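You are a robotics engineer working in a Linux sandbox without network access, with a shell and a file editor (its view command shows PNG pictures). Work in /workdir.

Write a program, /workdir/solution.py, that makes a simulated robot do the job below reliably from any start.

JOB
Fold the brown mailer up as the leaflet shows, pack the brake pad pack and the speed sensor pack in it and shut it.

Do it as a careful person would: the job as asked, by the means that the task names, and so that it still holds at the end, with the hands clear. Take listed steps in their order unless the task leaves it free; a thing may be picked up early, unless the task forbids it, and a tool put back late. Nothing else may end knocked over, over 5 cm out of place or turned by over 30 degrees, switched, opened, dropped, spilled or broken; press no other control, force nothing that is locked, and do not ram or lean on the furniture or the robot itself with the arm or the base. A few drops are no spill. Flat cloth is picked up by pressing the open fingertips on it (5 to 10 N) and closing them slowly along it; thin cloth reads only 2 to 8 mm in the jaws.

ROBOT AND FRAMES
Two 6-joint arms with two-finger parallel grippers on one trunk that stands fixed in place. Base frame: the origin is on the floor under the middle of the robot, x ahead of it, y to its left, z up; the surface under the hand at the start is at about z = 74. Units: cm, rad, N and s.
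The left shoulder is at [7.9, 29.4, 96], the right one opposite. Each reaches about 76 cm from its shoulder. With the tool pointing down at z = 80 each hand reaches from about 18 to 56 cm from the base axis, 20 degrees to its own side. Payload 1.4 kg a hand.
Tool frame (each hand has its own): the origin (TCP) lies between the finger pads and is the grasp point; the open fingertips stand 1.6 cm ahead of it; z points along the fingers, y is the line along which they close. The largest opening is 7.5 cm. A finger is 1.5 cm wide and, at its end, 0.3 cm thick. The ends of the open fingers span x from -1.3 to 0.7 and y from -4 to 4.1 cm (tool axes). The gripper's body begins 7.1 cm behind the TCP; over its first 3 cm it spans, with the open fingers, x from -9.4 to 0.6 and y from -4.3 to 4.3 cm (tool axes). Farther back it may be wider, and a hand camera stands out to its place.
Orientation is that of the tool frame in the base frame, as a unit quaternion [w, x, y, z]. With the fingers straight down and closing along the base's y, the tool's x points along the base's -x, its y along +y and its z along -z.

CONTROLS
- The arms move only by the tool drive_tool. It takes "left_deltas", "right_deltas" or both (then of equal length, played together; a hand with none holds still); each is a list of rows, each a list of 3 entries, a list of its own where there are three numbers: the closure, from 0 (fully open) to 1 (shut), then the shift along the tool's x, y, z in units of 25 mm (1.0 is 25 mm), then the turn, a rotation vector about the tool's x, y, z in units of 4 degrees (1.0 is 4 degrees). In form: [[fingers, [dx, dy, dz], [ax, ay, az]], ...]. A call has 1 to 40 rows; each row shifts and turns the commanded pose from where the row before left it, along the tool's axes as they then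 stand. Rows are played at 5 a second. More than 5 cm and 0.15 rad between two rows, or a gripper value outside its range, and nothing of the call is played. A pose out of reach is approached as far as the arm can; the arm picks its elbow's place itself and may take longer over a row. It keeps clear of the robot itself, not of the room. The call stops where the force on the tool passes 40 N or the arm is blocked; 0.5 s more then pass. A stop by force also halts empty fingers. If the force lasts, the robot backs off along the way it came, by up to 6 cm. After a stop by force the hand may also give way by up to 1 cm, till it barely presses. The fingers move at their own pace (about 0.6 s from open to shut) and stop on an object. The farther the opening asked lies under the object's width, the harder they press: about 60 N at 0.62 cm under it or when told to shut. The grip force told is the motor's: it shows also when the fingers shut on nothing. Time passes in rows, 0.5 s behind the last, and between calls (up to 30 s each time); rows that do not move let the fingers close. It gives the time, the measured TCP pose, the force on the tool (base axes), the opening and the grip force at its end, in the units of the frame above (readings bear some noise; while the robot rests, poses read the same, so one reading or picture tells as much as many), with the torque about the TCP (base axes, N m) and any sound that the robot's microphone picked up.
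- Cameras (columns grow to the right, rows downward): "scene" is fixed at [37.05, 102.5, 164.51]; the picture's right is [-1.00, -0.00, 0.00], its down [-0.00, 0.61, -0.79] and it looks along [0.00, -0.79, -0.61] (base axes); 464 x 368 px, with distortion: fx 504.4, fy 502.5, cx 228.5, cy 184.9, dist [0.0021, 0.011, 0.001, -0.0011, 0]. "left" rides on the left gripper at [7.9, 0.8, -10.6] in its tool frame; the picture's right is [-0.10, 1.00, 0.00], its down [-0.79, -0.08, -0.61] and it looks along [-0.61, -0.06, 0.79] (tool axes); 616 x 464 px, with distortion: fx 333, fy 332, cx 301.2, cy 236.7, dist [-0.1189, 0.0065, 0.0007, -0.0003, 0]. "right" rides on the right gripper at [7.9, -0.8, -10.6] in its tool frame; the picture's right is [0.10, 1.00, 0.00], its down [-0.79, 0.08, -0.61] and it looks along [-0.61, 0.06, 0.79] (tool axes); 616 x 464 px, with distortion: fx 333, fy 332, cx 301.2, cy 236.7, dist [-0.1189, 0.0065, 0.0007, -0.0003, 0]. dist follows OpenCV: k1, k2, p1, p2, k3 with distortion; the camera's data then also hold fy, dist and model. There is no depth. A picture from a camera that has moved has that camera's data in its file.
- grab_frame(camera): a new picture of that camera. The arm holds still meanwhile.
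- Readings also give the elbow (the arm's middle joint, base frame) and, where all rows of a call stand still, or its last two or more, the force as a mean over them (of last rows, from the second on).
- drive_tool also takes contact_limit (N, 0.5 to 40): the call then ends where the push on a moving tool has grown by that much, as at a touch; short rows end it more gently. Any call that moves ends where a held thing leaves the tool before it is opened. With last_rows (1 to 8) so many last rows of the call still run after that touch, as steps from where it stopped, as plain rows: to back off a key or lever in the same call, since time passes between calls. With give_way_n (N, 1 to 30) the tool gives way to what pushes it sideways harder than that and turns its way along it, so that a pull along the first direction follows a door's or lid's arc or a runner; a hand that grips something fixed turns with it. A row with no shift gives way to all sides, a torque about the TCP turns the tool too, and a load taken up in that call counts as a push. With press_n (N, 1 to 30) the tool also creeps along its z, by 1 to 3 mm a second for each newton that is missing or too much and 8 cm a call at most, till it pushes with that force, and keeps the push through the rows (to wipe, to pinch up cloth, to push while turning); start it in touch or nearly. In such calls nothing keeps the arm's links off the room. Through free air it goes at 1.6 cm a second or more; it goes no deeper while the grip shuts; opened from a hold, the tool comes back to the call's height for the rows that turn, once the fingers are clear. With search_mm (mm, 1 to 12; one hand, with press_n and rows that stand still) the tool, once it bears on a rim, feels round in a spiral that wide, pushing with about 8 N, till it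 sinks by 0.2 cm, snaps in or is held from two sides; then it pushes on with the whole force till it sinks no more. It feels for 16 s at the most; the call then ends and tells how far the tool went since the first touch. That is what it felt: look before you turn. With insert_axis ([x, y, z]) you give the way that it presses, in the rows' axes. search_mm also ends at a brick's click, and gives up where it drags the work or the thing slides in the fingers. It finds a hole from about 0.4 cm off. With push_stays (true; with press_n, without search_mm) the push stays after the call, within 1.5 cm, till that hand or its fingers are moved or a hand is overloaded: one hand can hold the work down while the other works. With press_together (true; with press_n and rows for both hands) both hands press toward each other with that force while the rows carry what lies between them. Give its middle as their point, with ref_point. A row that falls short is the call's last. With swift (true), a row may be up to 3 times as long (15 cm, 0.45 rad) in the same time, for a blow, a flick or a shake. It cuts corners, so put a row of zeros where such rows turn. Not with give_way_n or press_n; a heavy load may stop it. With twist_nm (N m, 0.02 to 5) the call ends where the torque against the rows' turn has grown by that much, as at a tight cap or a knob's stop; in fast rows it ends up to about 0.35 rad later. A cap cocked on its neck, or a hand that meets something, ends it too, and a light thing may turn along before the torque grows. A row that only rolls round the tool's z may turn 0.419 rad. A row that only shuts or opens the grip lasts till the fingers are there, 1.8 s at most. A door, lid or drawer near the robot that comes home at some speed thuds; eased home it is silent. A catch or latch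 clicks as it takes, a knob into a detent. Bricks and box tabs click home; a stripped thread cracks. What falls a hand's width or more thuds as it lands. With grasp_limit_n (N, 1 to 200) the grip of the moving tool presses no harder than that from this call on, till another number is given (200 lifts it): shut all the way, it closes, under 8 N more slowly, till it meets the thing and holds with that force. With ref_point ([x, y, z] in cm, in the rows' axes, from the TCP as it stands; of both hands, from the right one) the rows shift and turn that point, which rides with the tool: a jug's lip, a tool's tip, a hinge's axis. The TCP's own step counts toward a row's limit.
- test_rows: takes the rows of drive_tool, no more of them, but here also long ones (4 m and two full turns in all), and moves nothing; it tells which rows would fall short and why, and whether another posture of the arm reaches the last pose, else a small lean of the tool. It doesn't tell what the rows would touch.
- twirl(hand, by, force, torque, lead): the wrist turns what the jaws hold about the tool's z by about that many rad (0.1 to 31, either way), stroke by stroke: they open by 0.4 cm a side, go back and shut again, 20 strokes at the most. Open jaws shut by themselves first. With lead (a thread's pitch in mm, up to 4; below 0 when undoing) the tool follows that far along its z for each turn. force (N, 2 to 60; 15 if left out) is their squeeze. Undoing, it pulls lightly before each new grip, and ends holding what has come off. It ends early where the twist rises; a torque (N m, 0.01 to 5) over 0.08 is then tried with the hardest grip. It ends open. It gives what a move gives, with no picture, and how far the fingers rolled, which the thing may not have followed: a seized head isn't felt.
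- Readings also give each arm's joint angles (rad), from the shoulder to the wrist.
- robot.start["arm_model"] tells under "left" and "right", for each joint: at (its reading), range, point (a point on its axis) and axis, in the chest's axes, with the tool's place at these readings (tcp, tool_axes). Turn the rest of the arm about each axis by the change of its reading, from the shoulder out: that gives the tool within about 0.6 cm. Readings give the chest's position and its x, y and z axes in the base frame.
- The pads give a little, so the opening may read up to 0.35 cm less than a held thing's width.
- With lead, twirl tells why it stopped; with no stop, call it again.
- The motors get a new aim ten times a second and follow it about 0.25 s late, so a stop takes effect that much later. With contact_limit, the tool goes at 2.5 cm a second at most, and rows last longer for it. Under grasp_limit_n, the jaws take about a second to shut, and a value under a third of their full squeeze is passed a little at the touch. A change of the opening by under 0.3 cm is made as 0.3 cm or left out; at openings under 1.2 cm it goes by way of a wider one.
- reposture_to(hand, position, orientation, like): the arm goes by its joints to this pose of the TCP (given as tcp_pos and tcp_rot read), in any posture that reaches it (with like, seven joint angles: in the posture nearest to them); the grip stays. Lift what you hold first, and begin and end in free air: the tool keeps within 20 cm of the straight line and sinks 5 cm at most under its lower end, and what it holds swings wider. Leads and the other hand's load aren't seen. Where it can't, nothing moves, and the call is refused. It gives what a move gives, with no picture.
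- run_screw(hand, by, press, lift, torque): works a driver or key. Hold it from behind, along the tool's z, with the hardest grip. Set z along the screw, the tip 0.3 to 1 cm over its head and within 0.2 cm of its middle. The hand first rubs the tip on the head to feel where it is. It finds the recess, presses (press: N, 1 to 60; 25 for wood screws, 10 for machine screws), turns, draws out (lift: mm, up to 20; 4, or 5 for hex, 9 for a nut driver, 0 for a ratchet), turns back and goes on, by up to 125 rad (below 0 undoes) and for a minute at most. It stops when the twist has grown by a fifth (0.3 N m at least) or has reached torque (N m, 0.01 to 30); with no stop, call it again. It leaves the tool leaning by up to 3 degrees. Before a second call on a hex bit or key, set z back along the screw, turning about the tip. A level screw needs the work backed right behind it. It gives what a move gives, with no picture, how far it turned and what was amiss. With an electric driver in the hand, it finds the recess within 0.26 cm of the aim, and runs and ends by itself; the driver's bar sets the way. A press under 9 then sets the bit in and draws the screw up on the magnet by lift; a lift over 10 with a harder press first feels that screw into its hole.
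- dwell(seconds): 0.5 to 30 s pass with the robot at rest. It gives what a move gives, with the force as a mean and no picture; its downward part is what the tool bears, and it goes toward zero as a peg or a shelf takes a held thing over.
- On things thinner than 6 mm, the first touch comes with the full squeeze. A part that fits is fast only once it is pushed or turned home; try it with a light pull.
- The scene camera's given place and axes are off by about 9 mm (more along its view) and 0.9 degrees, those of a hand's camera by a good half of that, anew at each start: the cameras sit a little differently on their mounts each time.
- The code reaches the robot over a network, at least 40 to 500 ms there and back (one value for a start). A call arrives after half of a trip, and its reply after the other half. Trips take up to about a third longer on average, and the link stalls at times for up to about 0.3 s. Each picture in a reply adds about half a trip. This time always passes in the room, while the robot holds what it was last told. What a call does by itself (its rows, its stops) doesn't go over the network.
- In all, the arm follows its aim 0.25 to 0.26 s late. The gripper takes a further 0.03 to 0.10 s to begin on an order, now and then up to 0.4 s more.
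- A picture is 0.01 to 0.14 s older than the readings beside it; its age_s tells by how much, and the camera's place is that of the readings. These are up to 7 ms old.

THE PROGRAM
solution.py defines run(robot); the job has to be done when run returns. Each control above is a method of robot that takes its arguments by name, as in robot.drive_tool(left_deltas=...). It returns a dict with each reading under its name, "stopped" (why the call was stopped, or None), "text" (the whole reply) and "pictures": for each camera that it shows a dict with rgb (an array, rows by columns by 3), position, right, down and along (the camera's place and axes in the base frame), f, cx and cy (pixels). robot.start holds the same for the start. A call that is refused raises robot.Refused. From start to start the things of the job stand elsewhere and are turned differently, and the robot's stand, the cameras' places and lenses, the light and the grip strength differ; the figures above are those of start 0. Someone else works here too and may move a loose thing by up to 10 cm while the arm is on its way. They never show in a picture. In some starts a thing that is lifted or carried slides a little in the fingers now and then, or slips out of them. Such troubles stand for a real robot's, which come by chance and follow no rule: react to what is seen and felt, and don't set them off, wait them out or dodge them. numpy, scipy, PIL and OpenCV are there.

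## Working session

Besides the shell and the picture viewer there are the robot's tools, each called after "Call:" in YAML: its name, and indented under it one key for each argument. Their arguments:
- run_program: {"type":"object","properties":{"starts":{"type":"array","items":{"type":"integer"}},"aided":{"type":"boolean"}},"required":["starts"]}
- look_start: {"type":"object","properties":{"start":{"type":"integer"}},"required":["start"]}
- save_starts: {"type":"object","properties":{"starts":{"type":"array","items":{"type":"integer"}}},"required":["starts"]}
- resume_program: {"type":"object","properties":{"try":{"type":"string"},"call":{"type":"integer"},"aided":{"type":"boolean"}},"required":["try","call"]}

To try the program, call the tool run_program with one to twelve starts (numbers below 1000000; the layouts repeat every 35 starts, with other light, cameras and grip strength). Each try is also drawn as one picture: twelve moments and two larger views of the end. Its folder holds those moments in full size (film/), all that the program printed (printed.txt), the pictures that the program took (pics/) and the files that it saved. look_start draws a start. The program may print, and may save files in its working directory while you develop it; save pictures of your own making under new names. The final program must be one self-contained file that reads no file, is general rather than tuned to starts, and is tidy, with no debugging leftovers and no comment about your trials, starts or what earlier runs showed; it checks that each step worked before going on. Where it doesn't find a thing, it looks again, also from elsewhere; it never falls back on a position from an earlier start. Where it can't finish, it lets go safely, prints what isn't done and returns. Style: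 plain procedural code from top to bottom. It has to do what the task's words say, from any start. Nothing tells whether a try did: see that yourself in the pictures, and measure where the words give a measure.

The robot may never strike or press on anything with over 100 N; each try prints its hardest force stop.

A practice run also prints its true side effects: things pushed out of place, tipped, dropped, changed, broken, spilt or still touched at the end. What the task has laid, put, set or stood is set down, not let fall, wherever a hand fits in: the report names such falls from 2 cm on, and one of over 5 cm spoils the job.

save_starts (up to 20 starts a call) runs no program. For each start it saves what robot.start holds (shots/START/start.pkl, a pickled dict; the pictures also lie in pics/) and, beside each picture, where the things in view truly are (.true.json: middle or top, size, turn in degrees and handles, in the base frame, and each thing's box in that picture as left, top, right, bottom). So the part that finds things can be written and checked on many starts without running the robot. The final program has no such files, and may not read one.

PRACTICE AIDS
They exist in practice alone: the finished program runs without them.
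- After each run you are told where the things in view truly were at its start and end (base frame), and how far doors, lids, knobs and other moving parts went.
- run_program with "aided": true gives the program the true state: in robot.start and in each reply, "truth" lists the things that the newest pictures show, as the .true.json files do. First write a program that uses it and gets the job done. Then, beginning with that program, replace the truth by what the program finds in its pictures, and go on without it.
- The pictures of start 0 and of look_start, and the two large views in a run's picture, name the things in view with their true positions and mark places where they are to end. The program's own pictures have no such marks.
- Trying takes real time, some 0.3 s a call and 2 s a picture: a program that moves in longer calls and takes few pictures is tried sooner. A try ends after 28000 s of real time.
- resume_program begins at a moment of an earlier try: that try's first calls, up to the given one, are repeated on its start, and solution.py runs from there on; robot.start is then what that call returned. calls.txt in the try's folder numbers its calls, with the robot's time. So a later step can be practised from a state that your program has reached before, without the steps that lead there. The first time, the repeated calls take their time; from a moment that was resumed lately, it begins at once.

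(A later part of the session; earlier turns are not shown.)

```bash
cd /workdir && cat src/j_place.py && sed -n 1,175p src/k_fold.py
```

```text
# ---------------------------------------------------------------- where the mailer is folded

def corners_of(box, folds):
    R, t = placed(box, folds)
    return np.concatenate([np.c_[panel["corners"], 0 * panel["limits"]] @ R[k].T + t[k] for k, panel in enumerate(PANELS.values())])


def cleared(box):
    """A pose of the mailer, shifted as far as it takes to keep it off other things."""
    for _ in range(12):
        corners = corners_of(box, S["folds"])
        gaps = gap_to_things(corners)
        if gaps.min() > 1.5:
            break
        box = box + np.r_[unit(box[:2] - corners[gaps.argmin(), :2]), 0]
    return box


def change_to(goal):
    return np.r_[goal[:2] - S["box"][:2], wrap(goal[2] - S["box"][2])]


def near_to(goal, slack):
    return np.linalg.norm(change_to(goal) * [1, 1, 0.35]) < slack


def passage(change, count, pivot=(0, 0, 0)):
    """The mailer's poses on its way through a change of place and heading, turning about a point of its own."""
    def swing(heading):
        return np.r_[(turn("z", heading) @ pivot)[:2], 0]

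    start = S["box"]
    first, last = start + swing(start[2]), start + change + swing(start[2] + change[2])
    poses = [first + (last - first) * t for t in np.linspace(0, 1, count)]
    return [start] + [cleared(pose - swing(pose[2])) for pose in poses[1:]]


def room_for_walls(box):
    """How much room the hands have to raise the first walls of the blank at a pose: 1 is ample, 0 none."""
    kept = S["box"], S["packs"]
    S["box"], S["packs"] = box, {}
    plans = plan_walls()
    S["box"], S["packs"] = kept
    return min(plan["score"] for plan in plans) if plans else 0.0


MIDDLE = np.array([0, 6.0, 0])


def choose_places():
    """Picks the pose for the blank's first folds and the place for all the rest, and notes the room that these need."""
    places = GRID[(GRID[..., 0] > 37) & (GRID[..., 0] < 52) & (np.abs(GRID[..., 1]) < 25)][:, :2]
    inside, apart = S["inside"][cell(places)], S["apart"][cell(places)]
    middle = 20 * (int(hemmed_in("right")) - hemmed_in("left"))
    cost = np.abs(places[:, 0] - 41.5) / 2 + (places[:, 1] - middle) ** 2 / 25 + np.maximum(12 - inside, 0) ** 2 / 6 + np.maximum(17 - apart, 0) / 2
    S["home"], trials = np.r_[places[cost.argmin()], 0.6 * (places[cost.argmin(), 1] - middle) - 90], []
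    for (x, y), room in zip(places, inside):
        for side in (1, -1) if x % 2 == y % 2 == 0 else ():
            box = np.array([x, y, 90 + 58 * side + 1.15 * y])
            crowded = max(2.5 - gap_to_things(corners_of(box, FLAT)).min(), 0) + max(15 - room, 0)
            effort = np.abs(change_to(box) * [0.05, 0.05, 0.02]).sum() + np.linalg.norm(box[:2] - S["home"][:2]) / 5
            trials.append((crowded + effort + max(6 - side * y, 0) / 3, *box))
    best = 0.3
    for _, *box in sorted(trials)[:40:2]:
        room = room_for_walls(np.array(box)) if best < 0.85 else 0
        if room > best + 0.05:
            best, S["first"] = room, np.array(box)
    if "first" not in S:
        raise Hitch("could not find room to fold the mailer")
    middles = [pose[:2] + (turn("z", pose[2]) @ MIDDLE)[:2] for pose in passage(change_to(S["first"]), 9, MIDDLE)]
    S["needed"] = middles[2:] + [S["home"][:2] + [0, y] for y in (-3, 3, middle / 2)]


SPOTS = np.array([(x * side, y, 0) for x, y in ((18, 0), (12, 0), (11, 8), (11, -8), (5, -8), (4, 3), (9, 17), (4, 24), (3, 14)) for side in (1, -1)], float)


def plan_drag(poses):
    """Where two fingertips press on the blank to take it through some poses; or None."""
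    places = np.array([origin + SPOTS @ B.T for origin, B in map(box_frame, poses)])
    lying = np.min([gap for _, gap in gaps_to_card(SPOTS, S["folds"])], 0) < 0.6
    borne, options = lying & (S["inside"][cell(places)].min(0) > 2.5), []
    across = places[..., 1].mean(0) - places[:, borne, 1].mean()
    for hand in HANDS:
        options.append(holds([(*spot, abs(SIDE[hand] * y - 13) / 40) for spot, y in zip(SPOTS[borne], across[borne]) if SIDE[hand] * y > 4], (0, 15, 28)))
    way = [stop([0, 0, 0.3], force=-7 * UP, box=pose, touch=ALL) for pose in poses]
    plan = all(options) and best_plan(way, options[0], way, options[1], hands=["left"])
    return plan if plan and plan["score"] > 0.2 else None


def drag_blank(goal):
    """Two fingertips press on the blank and slide it toward a pose, as far as they can in one stroke."""
    change = change_to(goal)
    shares = [(shift, min(turning, 75 / max(abs(change[2]), 1))) for shift in (1, 0.6, 0.3, 0) for turning in (1, 0.6, 0.3, 0.15, 0)]
    for shift, turning in sorted(shares, key=lambda s: np.abs(change * [1 - s[0], 1 - s[0], 0.3 - 0.3 * s[1]]).sum())[:-1]:
        poses = passage(change * [shift, shift, turning], 6, MIDDLE)
        plan = plan_drag(poses)
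        if plan:
            break
    else:
        raise Hitch("the hands cannot both reach the blank")
    dev_plan(plan)
    plans, aims = sorted((plan, plan["other"]), key=lambda plan: -gap_to_other(plan)), {}
    for plan in plans:
        approach(plan, stop([0, 0, 5]))
    for plan in plans:
        go(plan, [stop([0, 0, 1.2]), stop([0, 0, 0.3], step=0.3), stop([0, 0, 0.3], force=-7 * UP)])
    rows = int(np.abs(change * [shift, shift, 0.3 * turning]).sum() / 5) + 2
    for plan in plans:
        way = in_room(plan, [stop([0, 0, 0.3], box=pose, rows=rows) for pose in poses])
        for before, after in zip(way[:-1], way[1:]):
            step = after["tip"] - before["tip"]
            after["force"] = np.r_[4.2 * step / (np.linalg.norm(step) + 0.2) - 7 * UP, 0, 0, 0]
        aims[plan["hand"]] = against_friction(plan["hand"], route_through(plan["hand"], way[1:]))
    play(aims)
    S["box"] = poses[-1]
    for hand in HANDS:
        let_go(hand)


# ---------------------------------------------------------------- the front and the back wall

LIMIT = 118.0
FRONT_GRIP = [0, -7.8, MID]


def front_lift_way():
    """One pad presses against the front wall's edge and takes it up, about the back crease."""
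    inward, gape = np.array([0, 1.0, 0]), 3.2
    edge, across = np.array([0, -11.37, 0]), inward * np.cos(0.2) + UP * np.sin(0.2)
    pad, more = edge + gape / 2 * across, dict(opening=gape, grip=ALL, under=("back", "base"), folds=FLAT)
    way = [stop(pad - 0.9 * inward + 3 * UP, **more), stop(pad - 0.6 * inward + 0.7 * UP, exact=0.12, **more),
           stop(pad - 0.6 * inward, step=0.3, **more), stop(pad - 0.6 * inward, force=-6 * UP, pause=0.2, **more),
           stop(pad, force=6 * inward - 4 * UP, step=0.2, pause=0.5, **more), stop(pad, force=12 * inward - 3 * UP, pause=0.5, **more)]
    for angle, push, lift in ((4, 12, 0.5), (8, 12, 1), (13, 12, 1.6), (20, 12, 2), (30, 12, 2), (41, 12, 2), (52, 12, 2),
                              (40, 6, 1), (28, 0, 0)):
        more["folds"], force = dict(FLAT, base=angle, back=angle, front=4.3 * lift), turn("x", -angle) @ [0, push, lift]
        way.append(stop(on_panel("front", edge, more["folds"]) + pad - edge, force=force, step=0.4 + angle / 80, **more))
        if push == 12:
            way[-1].update(pause=0.2, near=2.0)
    way.append(stop(way[-1]["tip"] - 2 * inward + UP, **more))
    return way, straddles(across, range(-30, 31, 10))


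def on_front(base, back, front, down=0.0, ahead=0.0, inward=0.0):
    """The stop of a hand that grips the front wall; it pushes down, round the back crease, and toward that crease."""
    return riding("front", FRONT_GRIP, {"base": base, "back": back, "front": front}, force=turn("x", -base) @ [0, inward, ahead] - down * UP,
                  grip=ALL, under=("back", "base"), step=1.2)


def walls_way(raised):
    """The raised front wall is gripped, swung over the back crease and back, and then folded over its own."""
    R, folds = turn("x", -max(35, raised)), {"base": raised, "back": raised, "front": 0.0}
    middle = on_panel("front", [0, -9.6, MID], dict(FLAT, **folds))
    more = dict(opening=5.0, under=("back", "base"), folds=folds)
    reach = [stop(middle - 4 * R[:, 1], R, **more), stop(middle + 1.8 * R[:, 1], R, exact=0.15, grip=ALL, **more)]
    reach.append(dict(reach[-1], opening=0.0, rows=4, exact=0, pause=0.2))
    held = [on_front(a, a, f, 0, 1.5 + a / 40, 3 + a / 8) for a, f in ((20, 15), (40, 5), (60, 0), (76, 0)) if a > raised - 8]
    held = [dict(s, step=0.8) for s in held + [on_front(88, 88, 0, 15, 4.5)]]
    swing = [on_front(a, a, f, 15, push) for a, f, push in ((97, 5, 2), (108, 8, -1), (LIMIT, 8, -4))]
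    swing += [on_front(100, 100, 0, 8), on_front(82, 82, 0, 4), on_front(66, 66, 0, 2), on_front(45, 66, 5), on_front(22, 66, 20),
              on_front(0, 66, 45, 4)] + [on_front(0, 66, a, 6) for a in (70, 95, LIMIT)]
    swing[2]["pause"] = swing[-1]["pause"] = 1.5
    return reach + held, swing + [on_front(0, 66, 92, 4), on_front(0, 66, 68)]


def plan_walls():
    """The plans for the swing, with the hand that holds the back wall down, and for the first lift; or None."""
    (lift, straddling), (held, swing) = front_lift_way(), walls_way(max(S["folds"]["base"], 18))
    plan = best_plan(held + swing, shifted(grips([0, 1], range(-40, 41, 10)), [(x, 0, 0, abs(x) / 30) for x in (-3, 0, 3)]),
                     holding_way(held), holds([(x, y, 0, abs(abs(x) - 3) / 30) for x in (-5, -3, 3, 5) for y in (8.4, 9.2)]))
    first = plan and best_plan(lift, shifted(straddling, [(plan["other"]["shift"][0], 0, 0, 0)]), holding_way(lift),
                               [(plan["other"]["axes"], 0, plan["other"]["shift"])], hands=[plan["hand"]])
    return first and (plan, first)


def raise_walls():
    plans = plan_walls()
    if not plans:
        return carry_box(S["first"]) if S["folds"]["base"] > 25 else drag_blank(S["first"])
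    plan, first = plans
    dev_plan(plan)
    hand, lift = plan["hand"], front_lift_way()[0]
    press(plan["other"], 20)
    for _ in range(4):
        if S["folds"]["base"] <= 9:
            approach(first, lift[0])
            if not move(hand, in_room(first, lift[1:])):
                let_go(hand, 3.3)
            S["folds"].update(base=18, back=18)
        travel(hand, in_room(plan, walls_way(S["folds"]["base"])[0])[0])
        if not observe({("base", "back"): range(0, 61, 3)}, 0.5):
            raise Hitch("the mailer is not where it was")
        if S["folds"]["base"] > 9:
            break
    else:
        raise Hitch("the front wall's edge does not come up")
    held, swing = walls_way(S["folds"]["base"])
    go(plan, held)
    S["folds"].update(held[-1]["folds"])
    let_go(OTHER[hand])
    withdraw([OTHER[hand]], fully=True)
    S["folds"].update(swing[-1]["folds"])
    go(plan, swing)
    let_go(hand, 4)


def over_front(front, height, **more):
    return riding("front", [0, FRONT_GRIP[1] - height, MID], {"front": front}, grip=("front",), sway=0.0, **more)


def gripping_front(height=0.0):
    front = S["folds"]["front"]
    return [over_front(front, height + 6, opening=4), over_front(front, height, opening=4, exact=0.15), over_front(front, height, rows=4, pause=0.2)]


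def carry_box(goal):
    """Takes the front wall and slides the mailer toward a pose, as far as one grip allows."""
    release()
    front, high = S["folds"]["front"], 1.0 * rolled(-1)
    options = shifted(grips([0, 1], range(-60, 61, 10)), [(x, 0, 0, abs(x) / 30) for x in (-4, 0, 4)])
    plans = []
    for share in (1, 0.7, 0.5, 0.3):
        poses = passage(share * change_to(goal), 7)
        way = [over_front(front, high + 0.3, box=pose) for pose in poses[1:]] + [over_front(front, high, box=poses[-1], exact=0.15)]
        way += [over_front(front, high, box=poses[-1], opening=4, pause=0.2), over_front(front, high + 6, box=poses[-1], opening=4)]
        plan = best_plan(gripping_front(high) + way, options)
        plans += [(min(plan["score"], 0.3) + share / 5, plan, way)] if plan else []
    if not plans:
        raise Hitch("no hand reaches the front wall")
    _, plan, way = max(plans, key=lambda entry: entry[0])
    dev_plan(plan)
    follow(plan, gripping_front(high))
    S["box"] = way[-1]["box"]
    go(plan, way)


def pushing(name, spot, angle, force=0.0, **more):
    """The stop of a closed fingertip on a panel's outer face."""
    s = riding(name, np.r_[spot, -0.35], {name: angle})
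    return stop(s["tip"], force=force * s["R"][:, 2], folds={name: angle}, touch=(name,), **dict(dict(step=1.2), **more))


def overbend_front(side):
    """A fingertip presses the front wall far over, so that it springs back upright."""
    now, spot, out = S["folds"]["front"], [5.0 * side, -9.9], np.array([0, -1.0, 0])
    first, lead = pushing("front", spot, now)["tip"], {"front": max(now, 70)}
    way = [stop(first + 5 * out + 3 * UP, folds=lead), stop(first + 1.2 * out, folds=lead, touch=("front",))]
    way += [pushing("front", spot, a, f, step=0.8, exact=0.3, mend=2.5) for a, f in ((80, 0.5), (100, 1.5), (118, 2.5), (134, 3.5))]
    way += [pushing("front", spot, 150, 5, step=0.8, exact=0.2, mend=2.5), pushing("front", spot, 150, 5, pause=2)]
    way += [pushing("front", spot, a) for a in (135, 115, 98, 84)]
    way.append(stop(way[-1]["tip"] + 5 * out + 2 * UP, folds={"front": 85}))
    spots = [(side * x, y, 0, abs(x - 12) / 30) for x in (8, 12, 14, 17) for y in (0, 3.5)]
    under = [dict(s, under=["base"] + [panel + mark for panel in ("outer", "top", "inner") for mark in "+-"]) for s in way]
    plan = choose([dict(s, sway=0.0) for s in way], pokes(-out, range(-60, 61, 20), (25, 35, 45, 55), 40), holding_way(under), holds(spots))
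    press(plan["other"], 22)
    follow(plan, way)
    S["folds"].update({"front": 85, "front ear+": -8, "front ear-": -8})
    let_go(plan["other"]["hand"])


# ---------------------------------------------------------------- the ears and the side walls

UPRIGHT = 88.0


def hold_stop(front=UPRIGHT, down=12.0, **more):
    return over_front(front, 0, force=-down * UP, **more)


def release():
    """The hand that holds the front wall lets it spring back gently and goes away."""
    hold = S.pop("hold", None)
    if hold:
        rest = hold["rest"]
        go(hold, [hold_stop(rest + 2, 0), over_front(rest + 2, 0, opening=4, pause=0.2), over_front(rest, 6, opening=4)])
        S["folds"]["front"] = rest
    withdraw()


def while_held(way, options, side):
    """Plans a way for one hand while the other holds the front wall upright, and has it take that hold."""
    hold, holding = S.get("hold"), [dict(hold_stop(), folds=s.get("folds", {})) for s in way]
    plan = hold and best_plan(way, options, holding, [(hold["axes"], 0, hold["shift"])], hands=[OTHER[hold["hand"]]])
    if plan and plan["score"] > 0.15:
        dev_plan(plan)
        return plan
    release()
    rest = S["folds"]["front"]
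    choices = shifted(grips([0, 1], range(-40, 41, 10), -25 * side), [(-side * x, 0, 0, (6 - x) / 20) for x in (6, 3)])
    plan = choose(way, options, holding + gripping_front(), choices)
    follow(plan["other"], gripping_front() + [hold_stop(rest), hold_stop()])
    S["hold"] = dict(plan["other"], rest=rest)
```

```bash
cd /workdir && cat lg.sh trc.py && sh lg.sh 151_start61 330 425 220 | cut -c1-220 | head -80
```

```text
# usage: lg.sh RUNDIRPREFIX FROM TO [WIDTH]
for d in runs/$1*; do echo -n "== $d"; sed 's/np.float64//g; s/array//g; s/  */ /g; s/\[ /[/g; s/ \]/]/g' $d/log.txt | awk -v a=${2:-0} -v b=${3:-99999} '{t=substr($1,2)+0} t>=a && t<=b' | awk '/ TRUE /{sub(/^t[0-9]+ TRUE/,"");printf " =>%s",$0;next}/ MARK /{printf " M%s",$NF;next}{printf "\n%s",$0}END{print ""}' | cut -c1-${4:-170}; done
import sys,glob,pickle,numpy as np
np.set_printoptions(precision=1,suppress=True,linewidth=220)
d=glob.glob('/workdir/runs/%s*'%sys.argv[1])[0]; a,b=int(sys.argv[2]),int(sys.argv[3]); hands=[h for h in ('left','right') if h[0] in (sys.argv[4] if len(sys.argv)>4 else 'lr')]
f=open(d+'/trace.pkl','rb')
while True:
    try: r=pickle.load(f)
    except EOFError: break
    if a<=r['t']<=b:
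        c,s=np.cos(np.radians(r['box'][2])),np.sin(np.radians(r['box'][2])); B=np.array([[c,-s,0],[s,c,0],[0,0,1]])
        print(('%d t%.0f '%(r['n'],r['t'])+' | '.join('%s %s F%s w%s op%.2f/%.2f sq%.0f'%(h[0],r[h]['tip'],(B.T@r[h]['F']).round(),(B.T@r[h]['want'][:3]).round(),r[h]['op'],r[h]['asked'],r[h]['sq']) for h in hands)+(' STOP '+r['stopped'][11:60] if r['stopped'] else '')).replace('. ',' ').replace('.]',']').replace('  ',' ').replace('  ',' ').replace('[ ','[').replace(' ]',']'))
== runs/151_start61
t355 obs186 lllllrrrrr 0.86 [38.8 22.4 173.9] err[-0. -0. -0.4] 
t355 DONE lay_out  M186
t355 plan left 0.61 [3. 0. 0.] tilt90 az110 | [3. 9.2 0.] tilt28 az-60
t361 obs189 lr 0.88 [39. 22.5 173.8] err[0.2 0.1 -0.5] 
t373 obs196 l 0.79 [39.3 22.8 173.6] err[0.1 -0.1 -0.5] 
t399 obs214 l 0.86 [39.4 22.8 173.6] err[0.2 0. -0.6] back=18/19 base=19/19 
t411 STOP row 23 (left hand): the force on the tool passed its limit at 40 N (the reading 
t411 at left [35.4 18. 87.3] [3.5 5.2 13.3] q [-0.3 0.1 2.1 0.6 -0. 0.2] F [-0.3 -1.3 2.2] want [-0.5 -4.5 -14.8] adings are from after the stop); the commanded pose is now the measured one
t418 travel right 79 -1.67
t419 STOP ['proached as far as the arm can: row 2 (row 2: the arm would meet the other arm; short by 2.9 cm and 0.035 rad)']
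t419 at right [33.5 14.2 82.2] [4.9 9.3 8.2] q [0.8 1. 0.9 1. 0.5 -0.9] F [10.5 9.9 -1.6] want [0. 0. 0.] 
t420 travel right 79 -1.67
t422 STOP ['proached as far as the arm can: row 3 (row 3: the arm would meet the other arm; short by 2.3 cm and 0.017 rad)']
t422 at right [33.7 13.3 82.2] [4.6 10.1 8.2] q [0.8 1.1 0.9 1. 0.4 -0.9] F [0.9 -1. -4.6] want [0. 0. 0.] 
t423 ! raise the front and back walls: the right arm was stopped on its way
```

```bash
cd /workdir && sh lg.sh 151_start48 150 440 220 | cut -c1-200 | head -120; ls runs/151_start48 runs/151_start48/film
```

```text
== runs/151_start48
t195 obs80 lllllrrrrr 0.95 [37.9 23. -186.2] err[-0.3 -1. -1.2] 
t195 DONE lay_out  M80
t195 plan left 0.83 [0. 0. 0.] tilt90 az110 | [3. 9.2 0.] tilt28 az-90
t201 obs83 lr 0.92 [37.9 23. -186.3] err[-0.2 -1. -1.4] 
t208 STOP row 13 (right hand): the arm was blocked (hand on something outside) 
t208 at right [34.2 14.7 74.5] [2.8 8.7 0.5] q [0.9 0.9 1.6 0.1 0.3 -1.6] F [-0.1 0.2 3.7] want [0. 0. -20.] commanded pose is now the measured one
t211 STOP row 9 (right hand): the arm was blocked (hand on something outside) 
t211 at right [33.9 14.5 74.6] [3.1 8.9 0.6] q [0.9 0.9 1.6 0.1 0.3 -1.6] F [0.4 -0.8 3.8] want [0. 0. -20.] ommanded pose is now the measured one
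t214 STOP row 9 (right hand): the arm was blocked (hand on something outside) 
t214 at right [33.8 14.6 74.6] [3.2 8.9 0.6] q [0.9 0.9 1.6 0.1 0.3 -1.6] F [0.6 -0.6 3.5] want [0. 0. -20.] ommanded pose is now the measured one
t221 obs91 lr 0.91 [37.7 22.9 -186.3] err[-0.2 -0.9 -1.4] 
t244 obs107 lr 0.87 [37.4 21.5 -184.] err[0.1 -0.7 -1.8] back=1/-0 base=1/0 
t248 obs110 lr 0.90 [37.2 21.4 -183.7] err[-0.1 -0.8 -1.4] 
t269 obs125 lr 0.71 [37. 20.2 -182.5] err[0.1 0.1 -4.1] back=0/-0 base=0/0 
t273 obs128 lr 0.86 [36.7 19.4 -180.3] err[-0.1 -0.7 -1.8] 
t304 obs149 lr 0.36 LOST [36.7 19.4 -180.3] err[-0. -0.4 -2.6] back=18/10 front=1/26 base=18/0 
t304 ! raise the front and back walls: the mailer is not where it was
t325 obs159 lr 0.96 [35.6 18.1 -178.4] err[-0.4 -0.9 -1.5] front=24/26 base=1/0  M159
t325 plan left 0.48 [-3. 0. 0.] tilt90 az120 | [3. 9.2 0.] tilt28 az-90
t333 obs162 lr 0.95 [35.6 18.1 -178.3] err[-0.3 -0.8 -1.5] 
t344 obs166 l 0.77 [36. 17.7 -178.] err[0.2 -1.1 -1.1] back=1/6 front=31/23 base=1/6 
t364 obs178 l 0.88 [36.1 18.1 -179.2] err[0.2 -0.6 -2.3] back=6/7 front=29/25 base=6/7 
t367 obs180 l 0.85 [35.8 18.2 -178.8] err[-0.1 -0.5 -1.8] front=28/24 
t388 obs194 l 0.85 [35.7 18.7 -179.1] err[-0.1 -0. -2.1] back=5/6 front=31/24 base=4/6 
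t392 obs196 l 0.82 [35.4 18.4 -178.5] err[-0.4 -0.3 -1.6] front=31/22 
t411 obs208 l 0.80 [35.6 18.6 -178.7] err[-0.2 -0. -1.9] back=5/6 front=29/23 base=5/6 
t414 obs210 l 0.89 [35.4 18.1 -178.3] err[-0.5 -0.6 -1.5] front=29/23 
t435 obs224 l 0.79 [35.3 18.5 -178.3] err[-0.5 -0. -1.6] back=5/6 front=31/23 base=4/6 
t435 ! raise the front and back walls: the front wall's edge does not come up
runs/151_start48:
calls.txt
film
film.png
log.txt
obs_0018.pkl
obs_0041.pkl
obs_0044.pkl
obs_0047.pkl
obs_0058.pkl
obs_0080.pkl
obs_0083.pkl
obs_0091.pkl
obs_0107.pkl
obs_0110.pkl
obs_0125.pkl
obs_0128.pkl
obs_0149.pkl
obs_0159.pkl
obs_0162.pkl
obs_0166.pkl
obs_0178.pkl
obs_0180.pkl
obs_0194.pkl
obs_0196.pkl
obs_0208.pkl
obs_0210.pkl
obs_0224.pkl
obs_0234.pkl
obs_0237.pkl
obs_0241.pkl
obs_0256.pkl
obs_0258.pkl
obs_0273.pkl
obs_0275.pkl
obs_0289.pkl
obs_0291.pkl
obs_0306.pkl
obs_0316.pkl
obs_0319.pkl
obs_0323.pkl
obs_0338.pkl
obs_0340.pkl
obs_0350.pkl
obs_0352.pkl
obs_0366.pkl
obs_0368.pkl
obs_0382.pkl
obs_0392.pkl
obs_0395.pkl
obs_0402.pkl
obs_0417.pkl
obs_0419.pkl
obs_0433.pkl
obs_0435.pkl
obs_0449.pkl
obs_0451.pkl
obs_0465.pkl
obs_0475.pkl
obs_0478.pkl
obs_0483.pkl
obs_0497.pkl
obs_0499.pkl
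obs_0513.pkl
obs_0515.pkl
obs_0529.pkl
obs_0531.pkl
obs_0545.pkl
obs_0555.pkl
pics
printed.txt
solution.py
state_159.pkl
state_234.pkl
state_316.pkl
state_392.pkl
state_41.pkl
state_475.pkl
state_555.pkl
state_58.pkl
state_80.pkl
trace.pkl

runs/151_start48/film:
00_0s.png
01_33s.png
02_78s.png
03_104s.png
04_164s.png
05_248s.png
06_344s.png
07_476s.png
08_653s.png
09_771s.png
10_902s.png
11_1022s.png
```

```bash
cd /workdir && cat off.py && cat exp.py && cat src/x_dev.py | head -140 && grep -h "travel" runs/144_*/log.txt | head -20; python3 trc.py 151_start48 203 215 r
```

```text
import glob
exec(compile(''.join(open(f).read() for f in sorted(glob.glob('/workdir/src/[a-w]_*.py'))+['/workdir/src/x_dev.py']),'all','exec'))
def play(aims,**o):
    for h,s in aims.items():
        a=S[h]; a['aim'],a['asked']=s[-1]; a['opening']=a['asked']; a['q']=S[h].get('last',a['aim']); a['lag']=np.zeros(6)
    S['reply']['t']+=.2*max(len(s) for s in aims.values())+.7
    return True
_af=against_friction
def against_friction(hand,route):
    S[hand]['last']=route[-1][0]; return _af(hand,route)
def settle(*a,**k): pass
def wait(s): pass
def mark(*a): pass
def look(hand): return {'hand':hand}
def developed(v): return v
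def track(*a,**k): return True
def sight_pack(*a,**k): return {'miss':9}
def note_pack(name,views):
    S['packs'][name]=dict(S['true'][name]); return True
_cp=carry_pack
def carry_pack(name,plan,half,goal,height):
    for h in HANDS: S[h]['squeeze']=50
    _cp(name,plan,half,goal,height)
    S['true'][name].update(at=to_room([goal[0],goal[1],goal[3]]),yaw=goal[2]+S['box'][2]); say('carried',name[:5],S['true'][name]['at'])
_pp=draw_nearer
def draw_nearer(name):
    p=S['true'][name]; _pp(name); h='left' if p['at'][1]>0 else 'right'; t=np.array([36,22*SIDE[h],TABLE])-p['at']; p['at']=p['at']+t*min(1,11/np.linalg.norm(t)); say('pulled',name[:5],p['at'])
_go=go
def go(plan,way):
    _go(plan,way)
    if way and way[-1]['opening']<1.1 and way[-1]['opening']>.8: S['clicks']=1
def layout(n):
    import json
    class R: start=pickle.load(open('/workdir/shots/%d/start.pkl'%n,'rb'))
    set_up(R); S['reply']=dict(S['reply']); S['robot']=Fake(); T={}
    for f in glob.glob('/workdir/shots/%d/pics/*.true.json'%n):
        d=json.load(open(f))
        for t in (d if isinstance(d,list) else d.get('things',[])): T[t['name']]=t
    S['true']={k:dict(at=np.r_[T[k]['centre'][:2],TABLE],yaw=T[k]['yaw'],size=PACKS[k]) for k in PACKS}
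    S['packs']=copy.deepcopy(S['true']); S['box']=np.r_[T['brown mailer']['centre'][:2],T['brown mailer']['yaw']]
    m=glob.glob('/workdir/maps/%d.pkl'%n)
    if m: S['inside'],S['apart']=pickle.load(open(m[0],'rb'))
    else: S['inside']=GRID[...,0]-22
def survey(): pass
def state(run,call):
    S.clear(); S.update(pickle.load(open(run_dir(run)+'/state_%d.pkl'%call,'rb'))); S['reply']={'t':0}; S.setdefault('fixed',{}); [S[h].setdefault('bumps',[]) for h in HANDS]; S['attempt']=0; S['verbose']=0; S.pop('only',0); S.pop('cam',0); S['robot']=Fake(); S['true']=copy.deepcopy(S['packs'])
_choose=choose
def choose(way,options,*a,**k):
    try: return _choose(way,options,*a,**k)
    except Hitch:
        if S.get('why',1):
            for h in HANDS: print(' why',h,'each',[len(rate(h,[s],options,999)) for s in way],'cum',[len(rate(h,way[:i+1],options,999)) for i in range(len(way))],'other',len(rate(OTHER[h],a[0],a[1],999)) if a and a[0] else '')
        raise
class Fake:
    n=0; start={'t':0}
    def grab_frame(s,**k): return {}
def resume(robot,run,call): state(run,call); S['robot']=Fake()
def peek(*a,**k): return S['box'],S['folds']
def rep(*a,**k): pass
class Planned(Exception): pass
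def score_of(f,n=1):
    """scores of the first n plans that f makes"""
    global dev_plan
    import copy
    got=[]; old=dev_plan; keep=copy.deepcopy({k:v for k,v in S.items() if k!='robot'}); S['why']=0
    def dev_plan(p):
        got.append(p)
        if len(got)>=n: raise Planned
    try: f()
    except (Planned,Hitch): pass
    dev_plan=old; S.pop('hold',None); S.update(keep)
    return got
def explain(hand,way,options,top=2):
    """per stop: joint room, body gap, card clearance (and which) for the best options"""
    res=[]
    for o in options:
        row=[]
        for s in in_room(dict(axes=o[0],shift=o[2] if len(o)>2 else np.zeros(3)),way):
            q,room=inverse(hand,s['tip']-TIP*s['R'][:,2],s['R'])
            row.append((q,(room-.03)/.15,(gap_to_body(hand,q)-.8-np.linalg.norm(s['force'])/8)/2.5,s))
        if min(min(r[1],r[2]) for r in row)<-1.5: continue
        cl=[clearance(*arm_balls(hand,r[0],r[3]['opening']),r[3]) for r in row]
        res.append((min(min(r[1],r[2],c) for r,c in zip(row,cl)),o,row,cl))
    for sc,o,row,cl in sorted(res,key=lambda r:-r[0])[:top]:
        out=[]
        for k,(r,c) in enumerate(zip(row,cl)):
            if min(r[1],r[2],c)<max(sc+.3,.5):
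                if c<min(r[1],r[2]):
                    C,rad=arm_balls(hand,r[0],r[3]['opening']); at=r[3]; worst=(9,)
                    for n in list(PANELS):
                        if n in at.get('grip',()) or n in at.get('touch',()) or n in at.get('clasp',()): continue
                        g=dict(gaps_to_card(to_mailer(C,at.get('box')),dict(S['folds'],**at.get('folds',{}))))[n]-rad
                        if n in SWAYING: g=g-at.get('sway',.1)*np.maximum(C[:,2]-77,0)
                        g=g/np.where(np.arange(len(rad))<FINGERS,.5,1.3); i=g.argmin()
                        worst=min(worst,(g[i],n,'fing' if i<FINGERS else 'body' if i<FINGERS+14 else 'cam' if i<FINGERS+17 else 'arm'))
                    out.append('%d:%.1f %s'%(k,c,'/'.join(worst[1:]) if worst[0]<c+.05 else 'touched/table'))
                else: out.append('%d:%s%.1f'%(k,'joint' if r[1]<r[2] else 'chest',min(r[1],r[2]))+(' q%s'%r[0][3:].round(1) if r[1]<r[2] else ''))
        print(' %s %.2f %s |'%(hand,sc,ang(o[0])),'; '.join(out))
def why(f,top=2):
    global choose
    old=choose
    def choose(way,options,ow=None,oo=None,hands=HANDS):
        for h in hands: explain(h,way,options,top)
        if ow:
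            print(' other:')
            for h in hands: explain(OTHER[h],ow,oo,1)
        raise Planned
    try: f()
    except Planned: pass
    choose=old
print=_print
CASES=[('144_start1026',686,6),('147_start26',859,6)]
def run(robot):
    if robot.start['t']<1:
        begin(robot); stages(0); wait(10); peek('end',('left','right')); return
    def t_of(r,c): return float([l for l in open(run_dir(r)+'/calls.txt') if l.split()[0]==str(c)][0].split()[1])
    r,c,st=min(CASES,key=lambda k:abs(t_of(*k[:2])-robot.start['t']))
    resume(robot,r,c)
    stages(st); peek('end',('left','right'))


import pickle, time, copy
np.set_printoptions(precision=1, suppress=True, linewidth=200)
NAMES={'front wall':'front','back wall':'back','lid':'lid','tuck flap':'tuck'}
for w,m in (('right','+'),('left','-')):
    NAMES.update({w+' front ear':'front ear'+m,w+' back ear':'back ear'+m,w+' lid wing':'wing'+m,w+' outer wall':'outer'+m,w+' wall top':'top'+m,w+' inner wall':'inner'+m})
DEV={'log':None,'adopt':False,'scene':False,'n':0}
def say(*a):
    line=' '.join(str(x) for x in ('t%.0f'%S['reply']['t'],)+a)
    if DEV['log']: DEV['log'].write(line+'\n'); DEV['log'].flush()
    else: print(line)
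def dev_reply(reply):
    if DEV['log']:
        with open('trace.pkl','ab') as f: pickle.dump(dict(n=S['robot'].n,t=reply['t'],stopped=reply['stopped'],box=S['box'].copy(),**{h:dict(q=S[h]['q'].copy(),aim=S[h]['aim'].copy(),tip=to_mailer(pose_of(h)[0]),want=S[h]['force'].copy(),F=np.array(reply[h+'_wrist_force']),M=np.array(reply[h+'_ft_torque']),op=S[h]['opening'],asked=S[h]['asked'],sq=S[h]['squeeze']) for h in HANDS}),f)
    if reply['stopped'] or 'out of reach' in reply['text']:
        say('STOP',(reply['stopped'] or '').split(';')[0][11:90],[l[-110:] for l in reply['text'].split('\n') if 'reach' in l] or '')
        if 'left the tool' not in (reply['stopped'] or ''):
            h='left' if 'left hand' in (reply['stopped'] or '') else 'right'
            say('  at',h,pose_of(h)[0],to_mailer(pose_of(h)[0]),'q',S[h]['q'],'F',np.array(reply[h+'_wrist_force']),'want',S[h]['force'][:3],(reply['stopped'] or '')[85:300])
    if reply.get('heard'): say('HEARD',reply['heard'])
def ang(R): return 'tilt%.0f az%.0f'%(np.degrees(np.arccos(np.clip(-R[2,2],-1,1))),np.degrees(np.arctan2(R[1,2],R[0,2])))
def dev_plan(p):
    o=p.get('other')
    if 'reply' in S: say('plan',p['hand'],'%.2f'%p['score'],p['shift'],ang(p['axes']),'| %s %s'%(o['shift'],ang(o['axes'])) if o and 'axes' in o else '')
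def dev_travel(hand,n,m):
    if m<0: say('travel',hand,n,'%.2f'%m)
def dev_miss(h,goal,miss):
    e=np.linalg.norm(pose_of(h)[0]-goal['tip']); DEV.setdefault('miss',[]).append(e)
    if e>1.3 or S.get('misses'): say('miss',h[0],'%.2f'%e,(miss*1e3).round(),np.degrees(S[h]['q']).round())
def dev_note(*a): say(*a)
def dev_step(what): mark(what)
def read_truth(r):
    return {t['name'].replace('brown mailer ','').replace('brown mailer','base'):t for t in r.get('truth') or []}
def rep(h,tag=''):
    o,B=box_frame(S['box']); a=S[h]
    say(tag,h[0],'tip',to_mailer(pose_of(h)[0]),'F',B.T@S['reply'][h+'_wrist_force'],'op',a['opening'],a['squeeze'])
_settle=settle
def settle(h,goal,*a,**k):
    if S.get('verbose',0)>1 and S.get('only',h)==h: say('   before settle',to_mailer(pose_of(h)[0])-to_mailer(goal['tip']))
    _settle(h,goal,*a,**k)
def dev_stop(h,goal):
    if S.get('verbose') and S.get('only',h)==h:
        rep(h,'%s'%to_mailer(goal['tip']))
        if (S['verbose']>2 or S.get('cam')) and (goal.get('touch') or goal.get('grip')): peek(cams=S.get('cam',(h,)))
class Counted:
    def __init__(s,robot,n=0): s.r=robot; s.last=robot.start; s.n=n; s.start=robot.start; s.Refused=robot.Refused
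    def __getattr__(s,name):
        def call(**k):
            s.n+=1
            s.last=getattr(s.r,name)(**k)
            return s.last
        return call
def snapshot(): return copy.deepcopy({k:v for k,v in S.items() if k not in('robot','reply')})
def mark(tag):
    say('MARK',tag,'call',S['robot'].n)
    pickle.dump(snapshot(),open('state_%d.pkl'%S['robot'].n,'wb'))
def run_dir(run):
    import glob
    return glob.glob('/workdir/runs/%s'%(run if isinstance(run,str) else '%03d_*'%run))[0]
def resume(robot,run,call):
    S.clear(); S.update(pickle.load(open(run_dir(run)+'/state_%d.pkl'%call,'rb')))
    S['robot']=Counted(robot,call); S['reply']=dict(robot.start); S.setdefault('fixed',{}); [S[h].setdefault('bumps',[]) for h in HANDS]; S['attempt']=0; S['verbose']=0; S.pop('only',0); S.pop('cam',0); DEV['log']=open('log.txt','w')
    old={h:S[h]['q'].copy() for h in HANDS}; wait(0.5)
    if max(np.abs(old[h]-S[h]['q']).max() for h in HANDS)>.015: say('REPLAY DIFFERS',[(S[h]['q']-old[h])*1e3 for h in HANDS])
def begin(robot):
    set_up(Counted(robot)); DEV['log']=open('log.txt','w')
CENTRES={'base':(0,0),'lid':(0,16.94),'tuck':(0,24.97),'back':(0,8.55),'front':(0,-8.5)}
for s_,m in ((1,'+'),(-1,'-')): CENTRES.update({n+m:(s_*x,y) for n,(x,y) in {'wing':(10.31,17.04),'front ear':(11.47,-8.42),'back ear':(11.47,8.45),'outer':(12.22,0),'top':(15.46,0),'inner':(18.57,0)}.items()})
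def true_state(T,folds,box):
    folds=dict(folds); known={NAMES[n]:t['now'] for n,t in T.items() if n in NAMES}; folds.update(known)
    pts={NAMES.get(n,n):np.array(t['centre']) for n,t in T.items() if n in NAMES or n=='base'}
    free=[n for n in folds if n not in known]; x0=np.array([folds[n] for n in free])
    if 'base' in T: box=np.r_[T['base']['centre'][:2],box[2]+wrap(T['base']['yaw']-box[2])]
    def res(x):
        o,B=box_frame(x[:3]); pl=folded(dict(folds,**dict(zip(free,x[3:]))))
        return np.concatenate([o+B@(pl[n][0]@np.r_[CENTRES[n],MID]+pl[n][1])-p for n,p in pts.items()]+[(x[3:]-x0)*.002,(x[:3]-box)*.002])
    r=least_squares(res,np.r_[box,x0]); folds.update(zip(free,r.x[3:]))
    if abs(folds['base'])<.8: folds['base']=0.
    return r.x[:3],folds,np.abs(r.fun).max()
def short(n): return n.replace('front ear','fe').replace('back ear','be')
def show(folds): return ' '.join('%s=%.0f'%(short(n),a) for n,a in folds.items() if abs(a)>1.5)
def peek(tag='',cams=('scene',),quiet=False):
    T={}
    for c in cams: T.update(read_truth(S['robot'].grab_frame(camera=c)))
    box,folds,e=true_state(T,S['folds'],S['box'])
    if not quiet: say('  TRUE',tag,box,show({n+'?'*(n!='base' and n not in [NAMES.get(k) for k in T]):a for n,a in folds.items() if tag or abs(a-S.get('shown',FLAT)[n])>1.5}))
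    if not quiet: S['shown']={n:a if tag or abs(a-S.get('shown',FLAT)[n])>1.5 else S.get('shown',FLAT)[n] for n,a in folds.items()}
    return box,folds
_view_of=view_of
def view_of(hand,picture):
    raw=dict(hand=hand,picture=dict(picture,rgb=cv2.imencode('.png',np.asarray(picture['rgb']))[1]),arms={h:{k:S[h][k] for k in('q','lag','opening')} for h in HANDS},truth=getattr(S['robot'],'last',{}).get('truth'),t=S['reply']['t'],call=S['robot'].n)
    v=_view_of(hand,picture); v['raw']=raw; return v
def cook(raw):
    for h in HANDS: S[h].update(raw['arms'][h])
    v=_view_of(raw['hand'],dict(raw['picture'],rgb=cv2.imdecode(raw['picture']['rgb'],1))); v['raw']=raw; return v
def compare(T,worked=()):
    if not T: return ''
    box,folds,e=true_state(T,S['folds'],S['box']); known=[NAMES[n] for n in T if n in NAMES]+['base']; wk=[n for k in worked or () for n in np.atleast_1d(k)]
    d=S['box']-box; d[2]=wrap(d[2])
    return 'err%s %s'%(d,' '.join('%s=%.0f/%.0f'%(short(n),S['folds'][n],folds[n]) for n in known if abs(S['folds'][n]-folds[n])>3 or n in wk and len(wk)<5))
_track=track
def track(views,worked=None,stir=1.0):
    before=snapshot(); t0=time.process_time(); ok=_track(views,worked,stir); T={}
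    for v in views: T.update(read_truth(v['raw']))
    if DEV['scene']: T.update(read_truth(S['robot'].grab_frame(camera='scene')))
    if DEV['log']:
        for k in ('inside','apart'): before.pop(k)
        pickle.dump(dict(S=before,raws=[v['raw'] for v in views],worked=worked,stir=stir,T=T),open('obs_%04d.pkl'%S['robot'].n,'wb'))
    say(' obs%d'%S['robot'].n,''.join(v['hand'][0] for v in views),'%.2f'%S['share'],'' if ok else 'LOST',S['box'],compare(T,worked) or ' '.join('%s=%.0f'%(short(n),S['folds'][n]) for k in worked or () for n in np.atleast_1d(k)),'cpu%.0f'%(time.process_time()-t0) if time.process_time()-t0>2 else '')
    return ok
_note_pack=note_pack
def note_pack(name,views):
    ok=_note_pack(name,views); T={}
    for v in views: T.update(read_truth(v['raw']))
    p=S['packs'].get(name)
    say(' pack',name[:5],(p['at'],round(p['yaw']),p['size'][2],round(p['miss'],2)) if ok else 'LOST',(T[name]['centre'],T[name]['yaw']) if name in T else '')
    return ok
def stages(first,last=99):
    try:
        for st in STAGES[first:last+1]:
            st(); say('DONE',st.__name__,show(S['folds'])); mark(st.__name__)
    except Hitch as e:
        say('GAVE UP',e); print('GAVE UP',e); hands_off()
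    withdraw()
_print=print
def print(*a):
    _print(*a)
    if DEV['log']: say('!',*a)
def dev_share(s): S['share']=s
84 t203 r [2.4 8.8 1.6] F[5 9 4] w[0 0 0] op0.00/0.00 sq39
85 t204 r [2.2 8.4 1.6] F[-4 -5 -2] w[0 0 0] op0.00/0.00 sq40
86 t208 r [2.8 8.7 0.5] F[0 -0 4] w[0 0 -20] op0.00/0.00 sq39 STOP row 13 (right hand): the arm was blocked (hand on
87 t211 r [3.1 8.9 0.6] F[-0 1 4] w[0 0 -20] op0.00/0.00 sq39 STOP row 9 (right hand): the arm was blocked (hand on 
88 t214 r [3.2 8.9 0.6] F[-1 1 4] w[0 0 -20] op0.00/0.00 sq40 STOP row 9 (right hand): the arm was blocked (hand on 
```

```bash
cd /workdir && sed -n 175,306p src/k_fold.py
```

```text
    S["hold"] = dict(plan["other"], rest=rest)
    S["folds"]["front"] = UPRIGHT
    return plan


def fold_ear(name):
    """A fingertip pushes an ear round into the box, so far that it springs back square."""
    side, end = (1 if "+" in name else -1), (1 if "back" in name else -1)
    now, spot = S["folds"][name], [12.6 * side, end * (8.5 + np.clip((65 - S["folds"][name.split()[0]]) / 18, 0, 1.2))]

    def at(angle, force=0.0, **more):
        s = pushing(name, spot, angle, force * (0.3 + angle / 230))
        return dict(s, R=turn("z", -side * end * 0.25 * (angle - 90)), **more)

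    behind, away = at(now - 38, folds={}, touch=()), np.array([side, 0.4 * end, 0.7])
    way = [dict(behind, tip=behind["tip"] + d * away) for d in (6, 3, 0)] + [at(a, 2.2 + 0.4 * end) for a in np.linspace(now + 10, 160 + 4 * end, 7)]
    way[3]["grip"] = way[4]["grip"] = (name,)
    way[-1]["pause"] = 2.0
    way += [at(125), at(100), at(78, folds={name: 90})]
    way.append(dict(way[-1], tip=way[-1]["tip"] + [5 * side, 0, 4]))
    follow(while_held(way, pokes([-side, 0], range(-50, 51, 10), (25, 35, 45, 55), 40, 15), side), way)
    S["folds"][name] = 90


def flap_stop(side, x, z, tilt, opening, angles, push=(0, 0), **more):
    """A stop, by its outer fingertip, of a hand that leans out over a side flap and closes across it."""
    R, names = turn("y", tilt * side), [name + MARK[side] for name in ("outer", "top", "inner")]
    folds = dict(zip(names, angles))
    for ear in ("front ear" + MARK[side], "back ear" + MARK[side]):
        folds[ear] = max(S["folds"][ear], angles[0])
        if angles[0] > 80:
            names.append(ear)
    return stop([x * side, 0, z] - R[:, 0] * side * opening / 2, R, opening, [push[0] * side, 0, push[1]], folds=folds, grip=names, **more)


def raise_side(side):
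    """The box is lifted for a finger to get under a side flap, which it then swings up."""
    def wedge(x, z, angle, force=0.0, **more):
        a = np.radians(angle)
        return flap_stop(side, x, z, 52, 0, (angle, 0, 0), push=(-force * np.sin(a), force * np.cos(a)), **more)

    under = [wedge(26, 4, 0), wedge(23, 1.2, 0), wedge(18.8, 1.2, 0, exact=0.3)]
    swing = [wedge(*at, step=1) for at in ((17, 3.2, 35, 2), (14.5, 4, 52, 3), (12, 4.4, 66, 4))]
    swing += [wedge(10.2, 4.6, 83, 5, step=1, pause=2), wedge(12, 4.4, 66), wedge(15, 4, 52), wedge(23, 5, 50)]
    plan = while_held(under + swing, straddles([1, 0, 0], range(-40, 41, 10)), side)
    follow(plan, under[:2])
    go(S["hold"], [hold_stop(down=0), hold_stop(down=0, box=np.r_[S["box"], 4.5])])
    go(plan, under[2:])
    go(S["hold"], [hold_stop(down=0, exact=0.15), hold_stop()])
    go(plan, swing)
    S["folds"]["outer" + MARK[side]] = 45


def on_ear(side, back, out=0.0, down=0.0, **more):
    name = "back ear" + MARK[side]
    return riding(name, [side * (11.2 + out), 7.9 + out, MID], {"back": back}, force=[0, 0, -down, 0, -0.035 * side * down, 0],
                  grip=(name,), sway=0.03, **more)


def on_wall(side, out=0.0, down=0.0, **more):
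    names = [name + MARK[side] for name in ("outer", "top", "inner", "front ear", "back ear")]
    return stop([8.98 * side, -0.5 * out, 3 + out], force=[0, 0, -down, 0, -0.02 * side * down, 0], grip=names, sway=0.03, **more)


def rolled(side):
    return S["folds"]["top" + MARK[side]] + S["folds"]["inner" + MARK[side]] > 165 and S["folds"]["outer" + MARK[side]] > 83


def squeezing(side, z, opening, down=0.0):
    return flap_stop(side, 9.4, z, 0, opening, (90, 85, 95), push=(-1.5, -down), step=0.3, pause=0.4, near=3.0)


def leading(side, angle, opening, push=0.0):
    """The inner fingertip stays on one spot of a side flap while it swings up."""
    a, tilt = np.radians(angle), np.radians(58)
    x, z = 9.45 + 9.8 * np.cos(a) + opening * np.cos(tilt), 9.8 * np.sin(a) - opening * np.sin(tilt)
    folds = [max(angle + 8, S["folds"]["outer" + MARK[side]])] + [S["folds"][name + MARK[side]] for name in ("top", "inner")]
    return flap_stop(side, x, z, 58, opening, folds, push=(-push, 0), step=0.8)


def seat_tabs(plan, side):
    """The rolled wall is stroked downward under a light pinch, until its tabs click into their slots."""
    for gap, first in ((1.0, 1.0), (0.92, 0.5), (0.9, 0.9), (1.0, 0.5), (0.85, 0.85), (0.95, 0.95)):
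        for way in ([(3.0, first, 0)], [(0.9, gap, 4)], [(0.9, gap, 8)], [(1.1, gap, 0), (1.1, 1.4, 0), (3.0, 1.4, 0)]):
            if not S["clicks"]:
                go(plan, [squeezing(side, *at) for at in way])
    let_go(plan["hand"], 3.0)


def astride_wall():
    return shifted(straddles([1, 0, 0], range(-45, 46, 5), 40), [(0, y, 0, (0.5 - y) / 15) for y in (0.5, 0, -1)])


def steady_across(side, way, options):
    """Plans a way at one side wall while the other hand holds the box by the far side, and has it take that hold."""
    back = S["folds"]["back"]
    if rolled(-side):
        reach = [on_wall(-side, 6, opening=4), on_wall(-side, opening=4, exact=0.15), on_wall(-side, rows=4, pause=0.2)]
        held, choices = [on_wall(-side, down=14)] * 2, astride_wall()
    else:
        reach = [on_ear(-side, back, 5.5, opening=3), on_ear(-side, back, opening=3, exact=0.15), on_ear(-side, back, rows=4, pause=0.2)]
        held = [on_ear(-side, angle, down=down) for angle, down in ((back, 6), (max(back, 79), 12), (87, 12))]
        choices = shifted(grips([0, -1], [side * p for p in range(25, 61, 5)], side * 30), [(0, 0, 0, 0)])
    plan = choose([dict(s, folds=dict(s["folds"], back=max(back, 88))) for s in way], options, held[-1:] * len(way) + reach, choices)
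    follow(plan["other"], reach + held[:-1])
    S["folds"].update(held[-2].get("folds", {}))
    return plan, held[-1:]


def roll_side(side):
    """One finger pushes the outer wall upright while the other takes the inner wall over its top and down."""
    release()
    flap = [name + MARK[side] for name in ("outer", "top", "inner")]
    if rolled(side):
        lead = [flap_stop(side, 11.1, z, 0, 4.5, (90, 85, 95), exact=exact) for z, exact in ((9, 0), (7, 0.2))]
        roll = [flap_stop(side, 11.1, 3.0, 0, 4.5, (90, 85, 95), step=1, near=2.0)]
    else:
        first = leading(side, S["folds"][flap[0]] - 17, 2.0)
        lead = [dict(first, tip=first["tip"] + [6 * side, 0, 2]), first]
        lead += [leading(side, *at) for at in ((45, 4, 0.5), (60, 5.5, 1), (75, 6.6, 1.5), (88, 7.2, 2)) if at[0] > S["folds"][flap[0]] - 10]
        roll = [flap_stop(side, x, z, tilt, w, angles, push=(-f, -d), step=0.8, exact=0.3, mend=2.0, near=3.0) for x, z, tilt, w, angles, f, d in (
            (11.3, 3.3, 58, 7, (90, 20, 12), 1, 0), (9.7, 3.0, 57, 6.5, (90, 35, 20), 1.5, 0.5), (9.6, 3.0, 45, 5.8, (90, 60, 20), 2, 1),
            (9.6, 3.0, 32, 5.1, (90, 85, 20), 2.5, 1), (9.55, 2.8, 16, 4.3, (90, 95, 35), 2.5, 1), (9.5, 2.3, 2, 3.3, (90, 95, 55), 2.5, 1))]
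    plan, upright = steady_across(side, lead + roll + [squeezing(side, 1.5, 1.7, 12)], astride_wall())
    follow(plan, lead)
    go(plan["other"], upright)
    go(plan, roll)
    S["clicks"] = 0
    go(plan, [squeezing(side, z, w, down) for z, w, down in ((2.4, 2.5, 0), (2.7, 1.9, -2), (3.0, 1.4, -3))])
    seat_tabs(plan, side)
    let_go(plan["other"]["hand"], 3.5)
    S["folds"].update(zip(flap, (90, 82, 98) if S["clicks"] else (55, 50, 40)), back=87)
```

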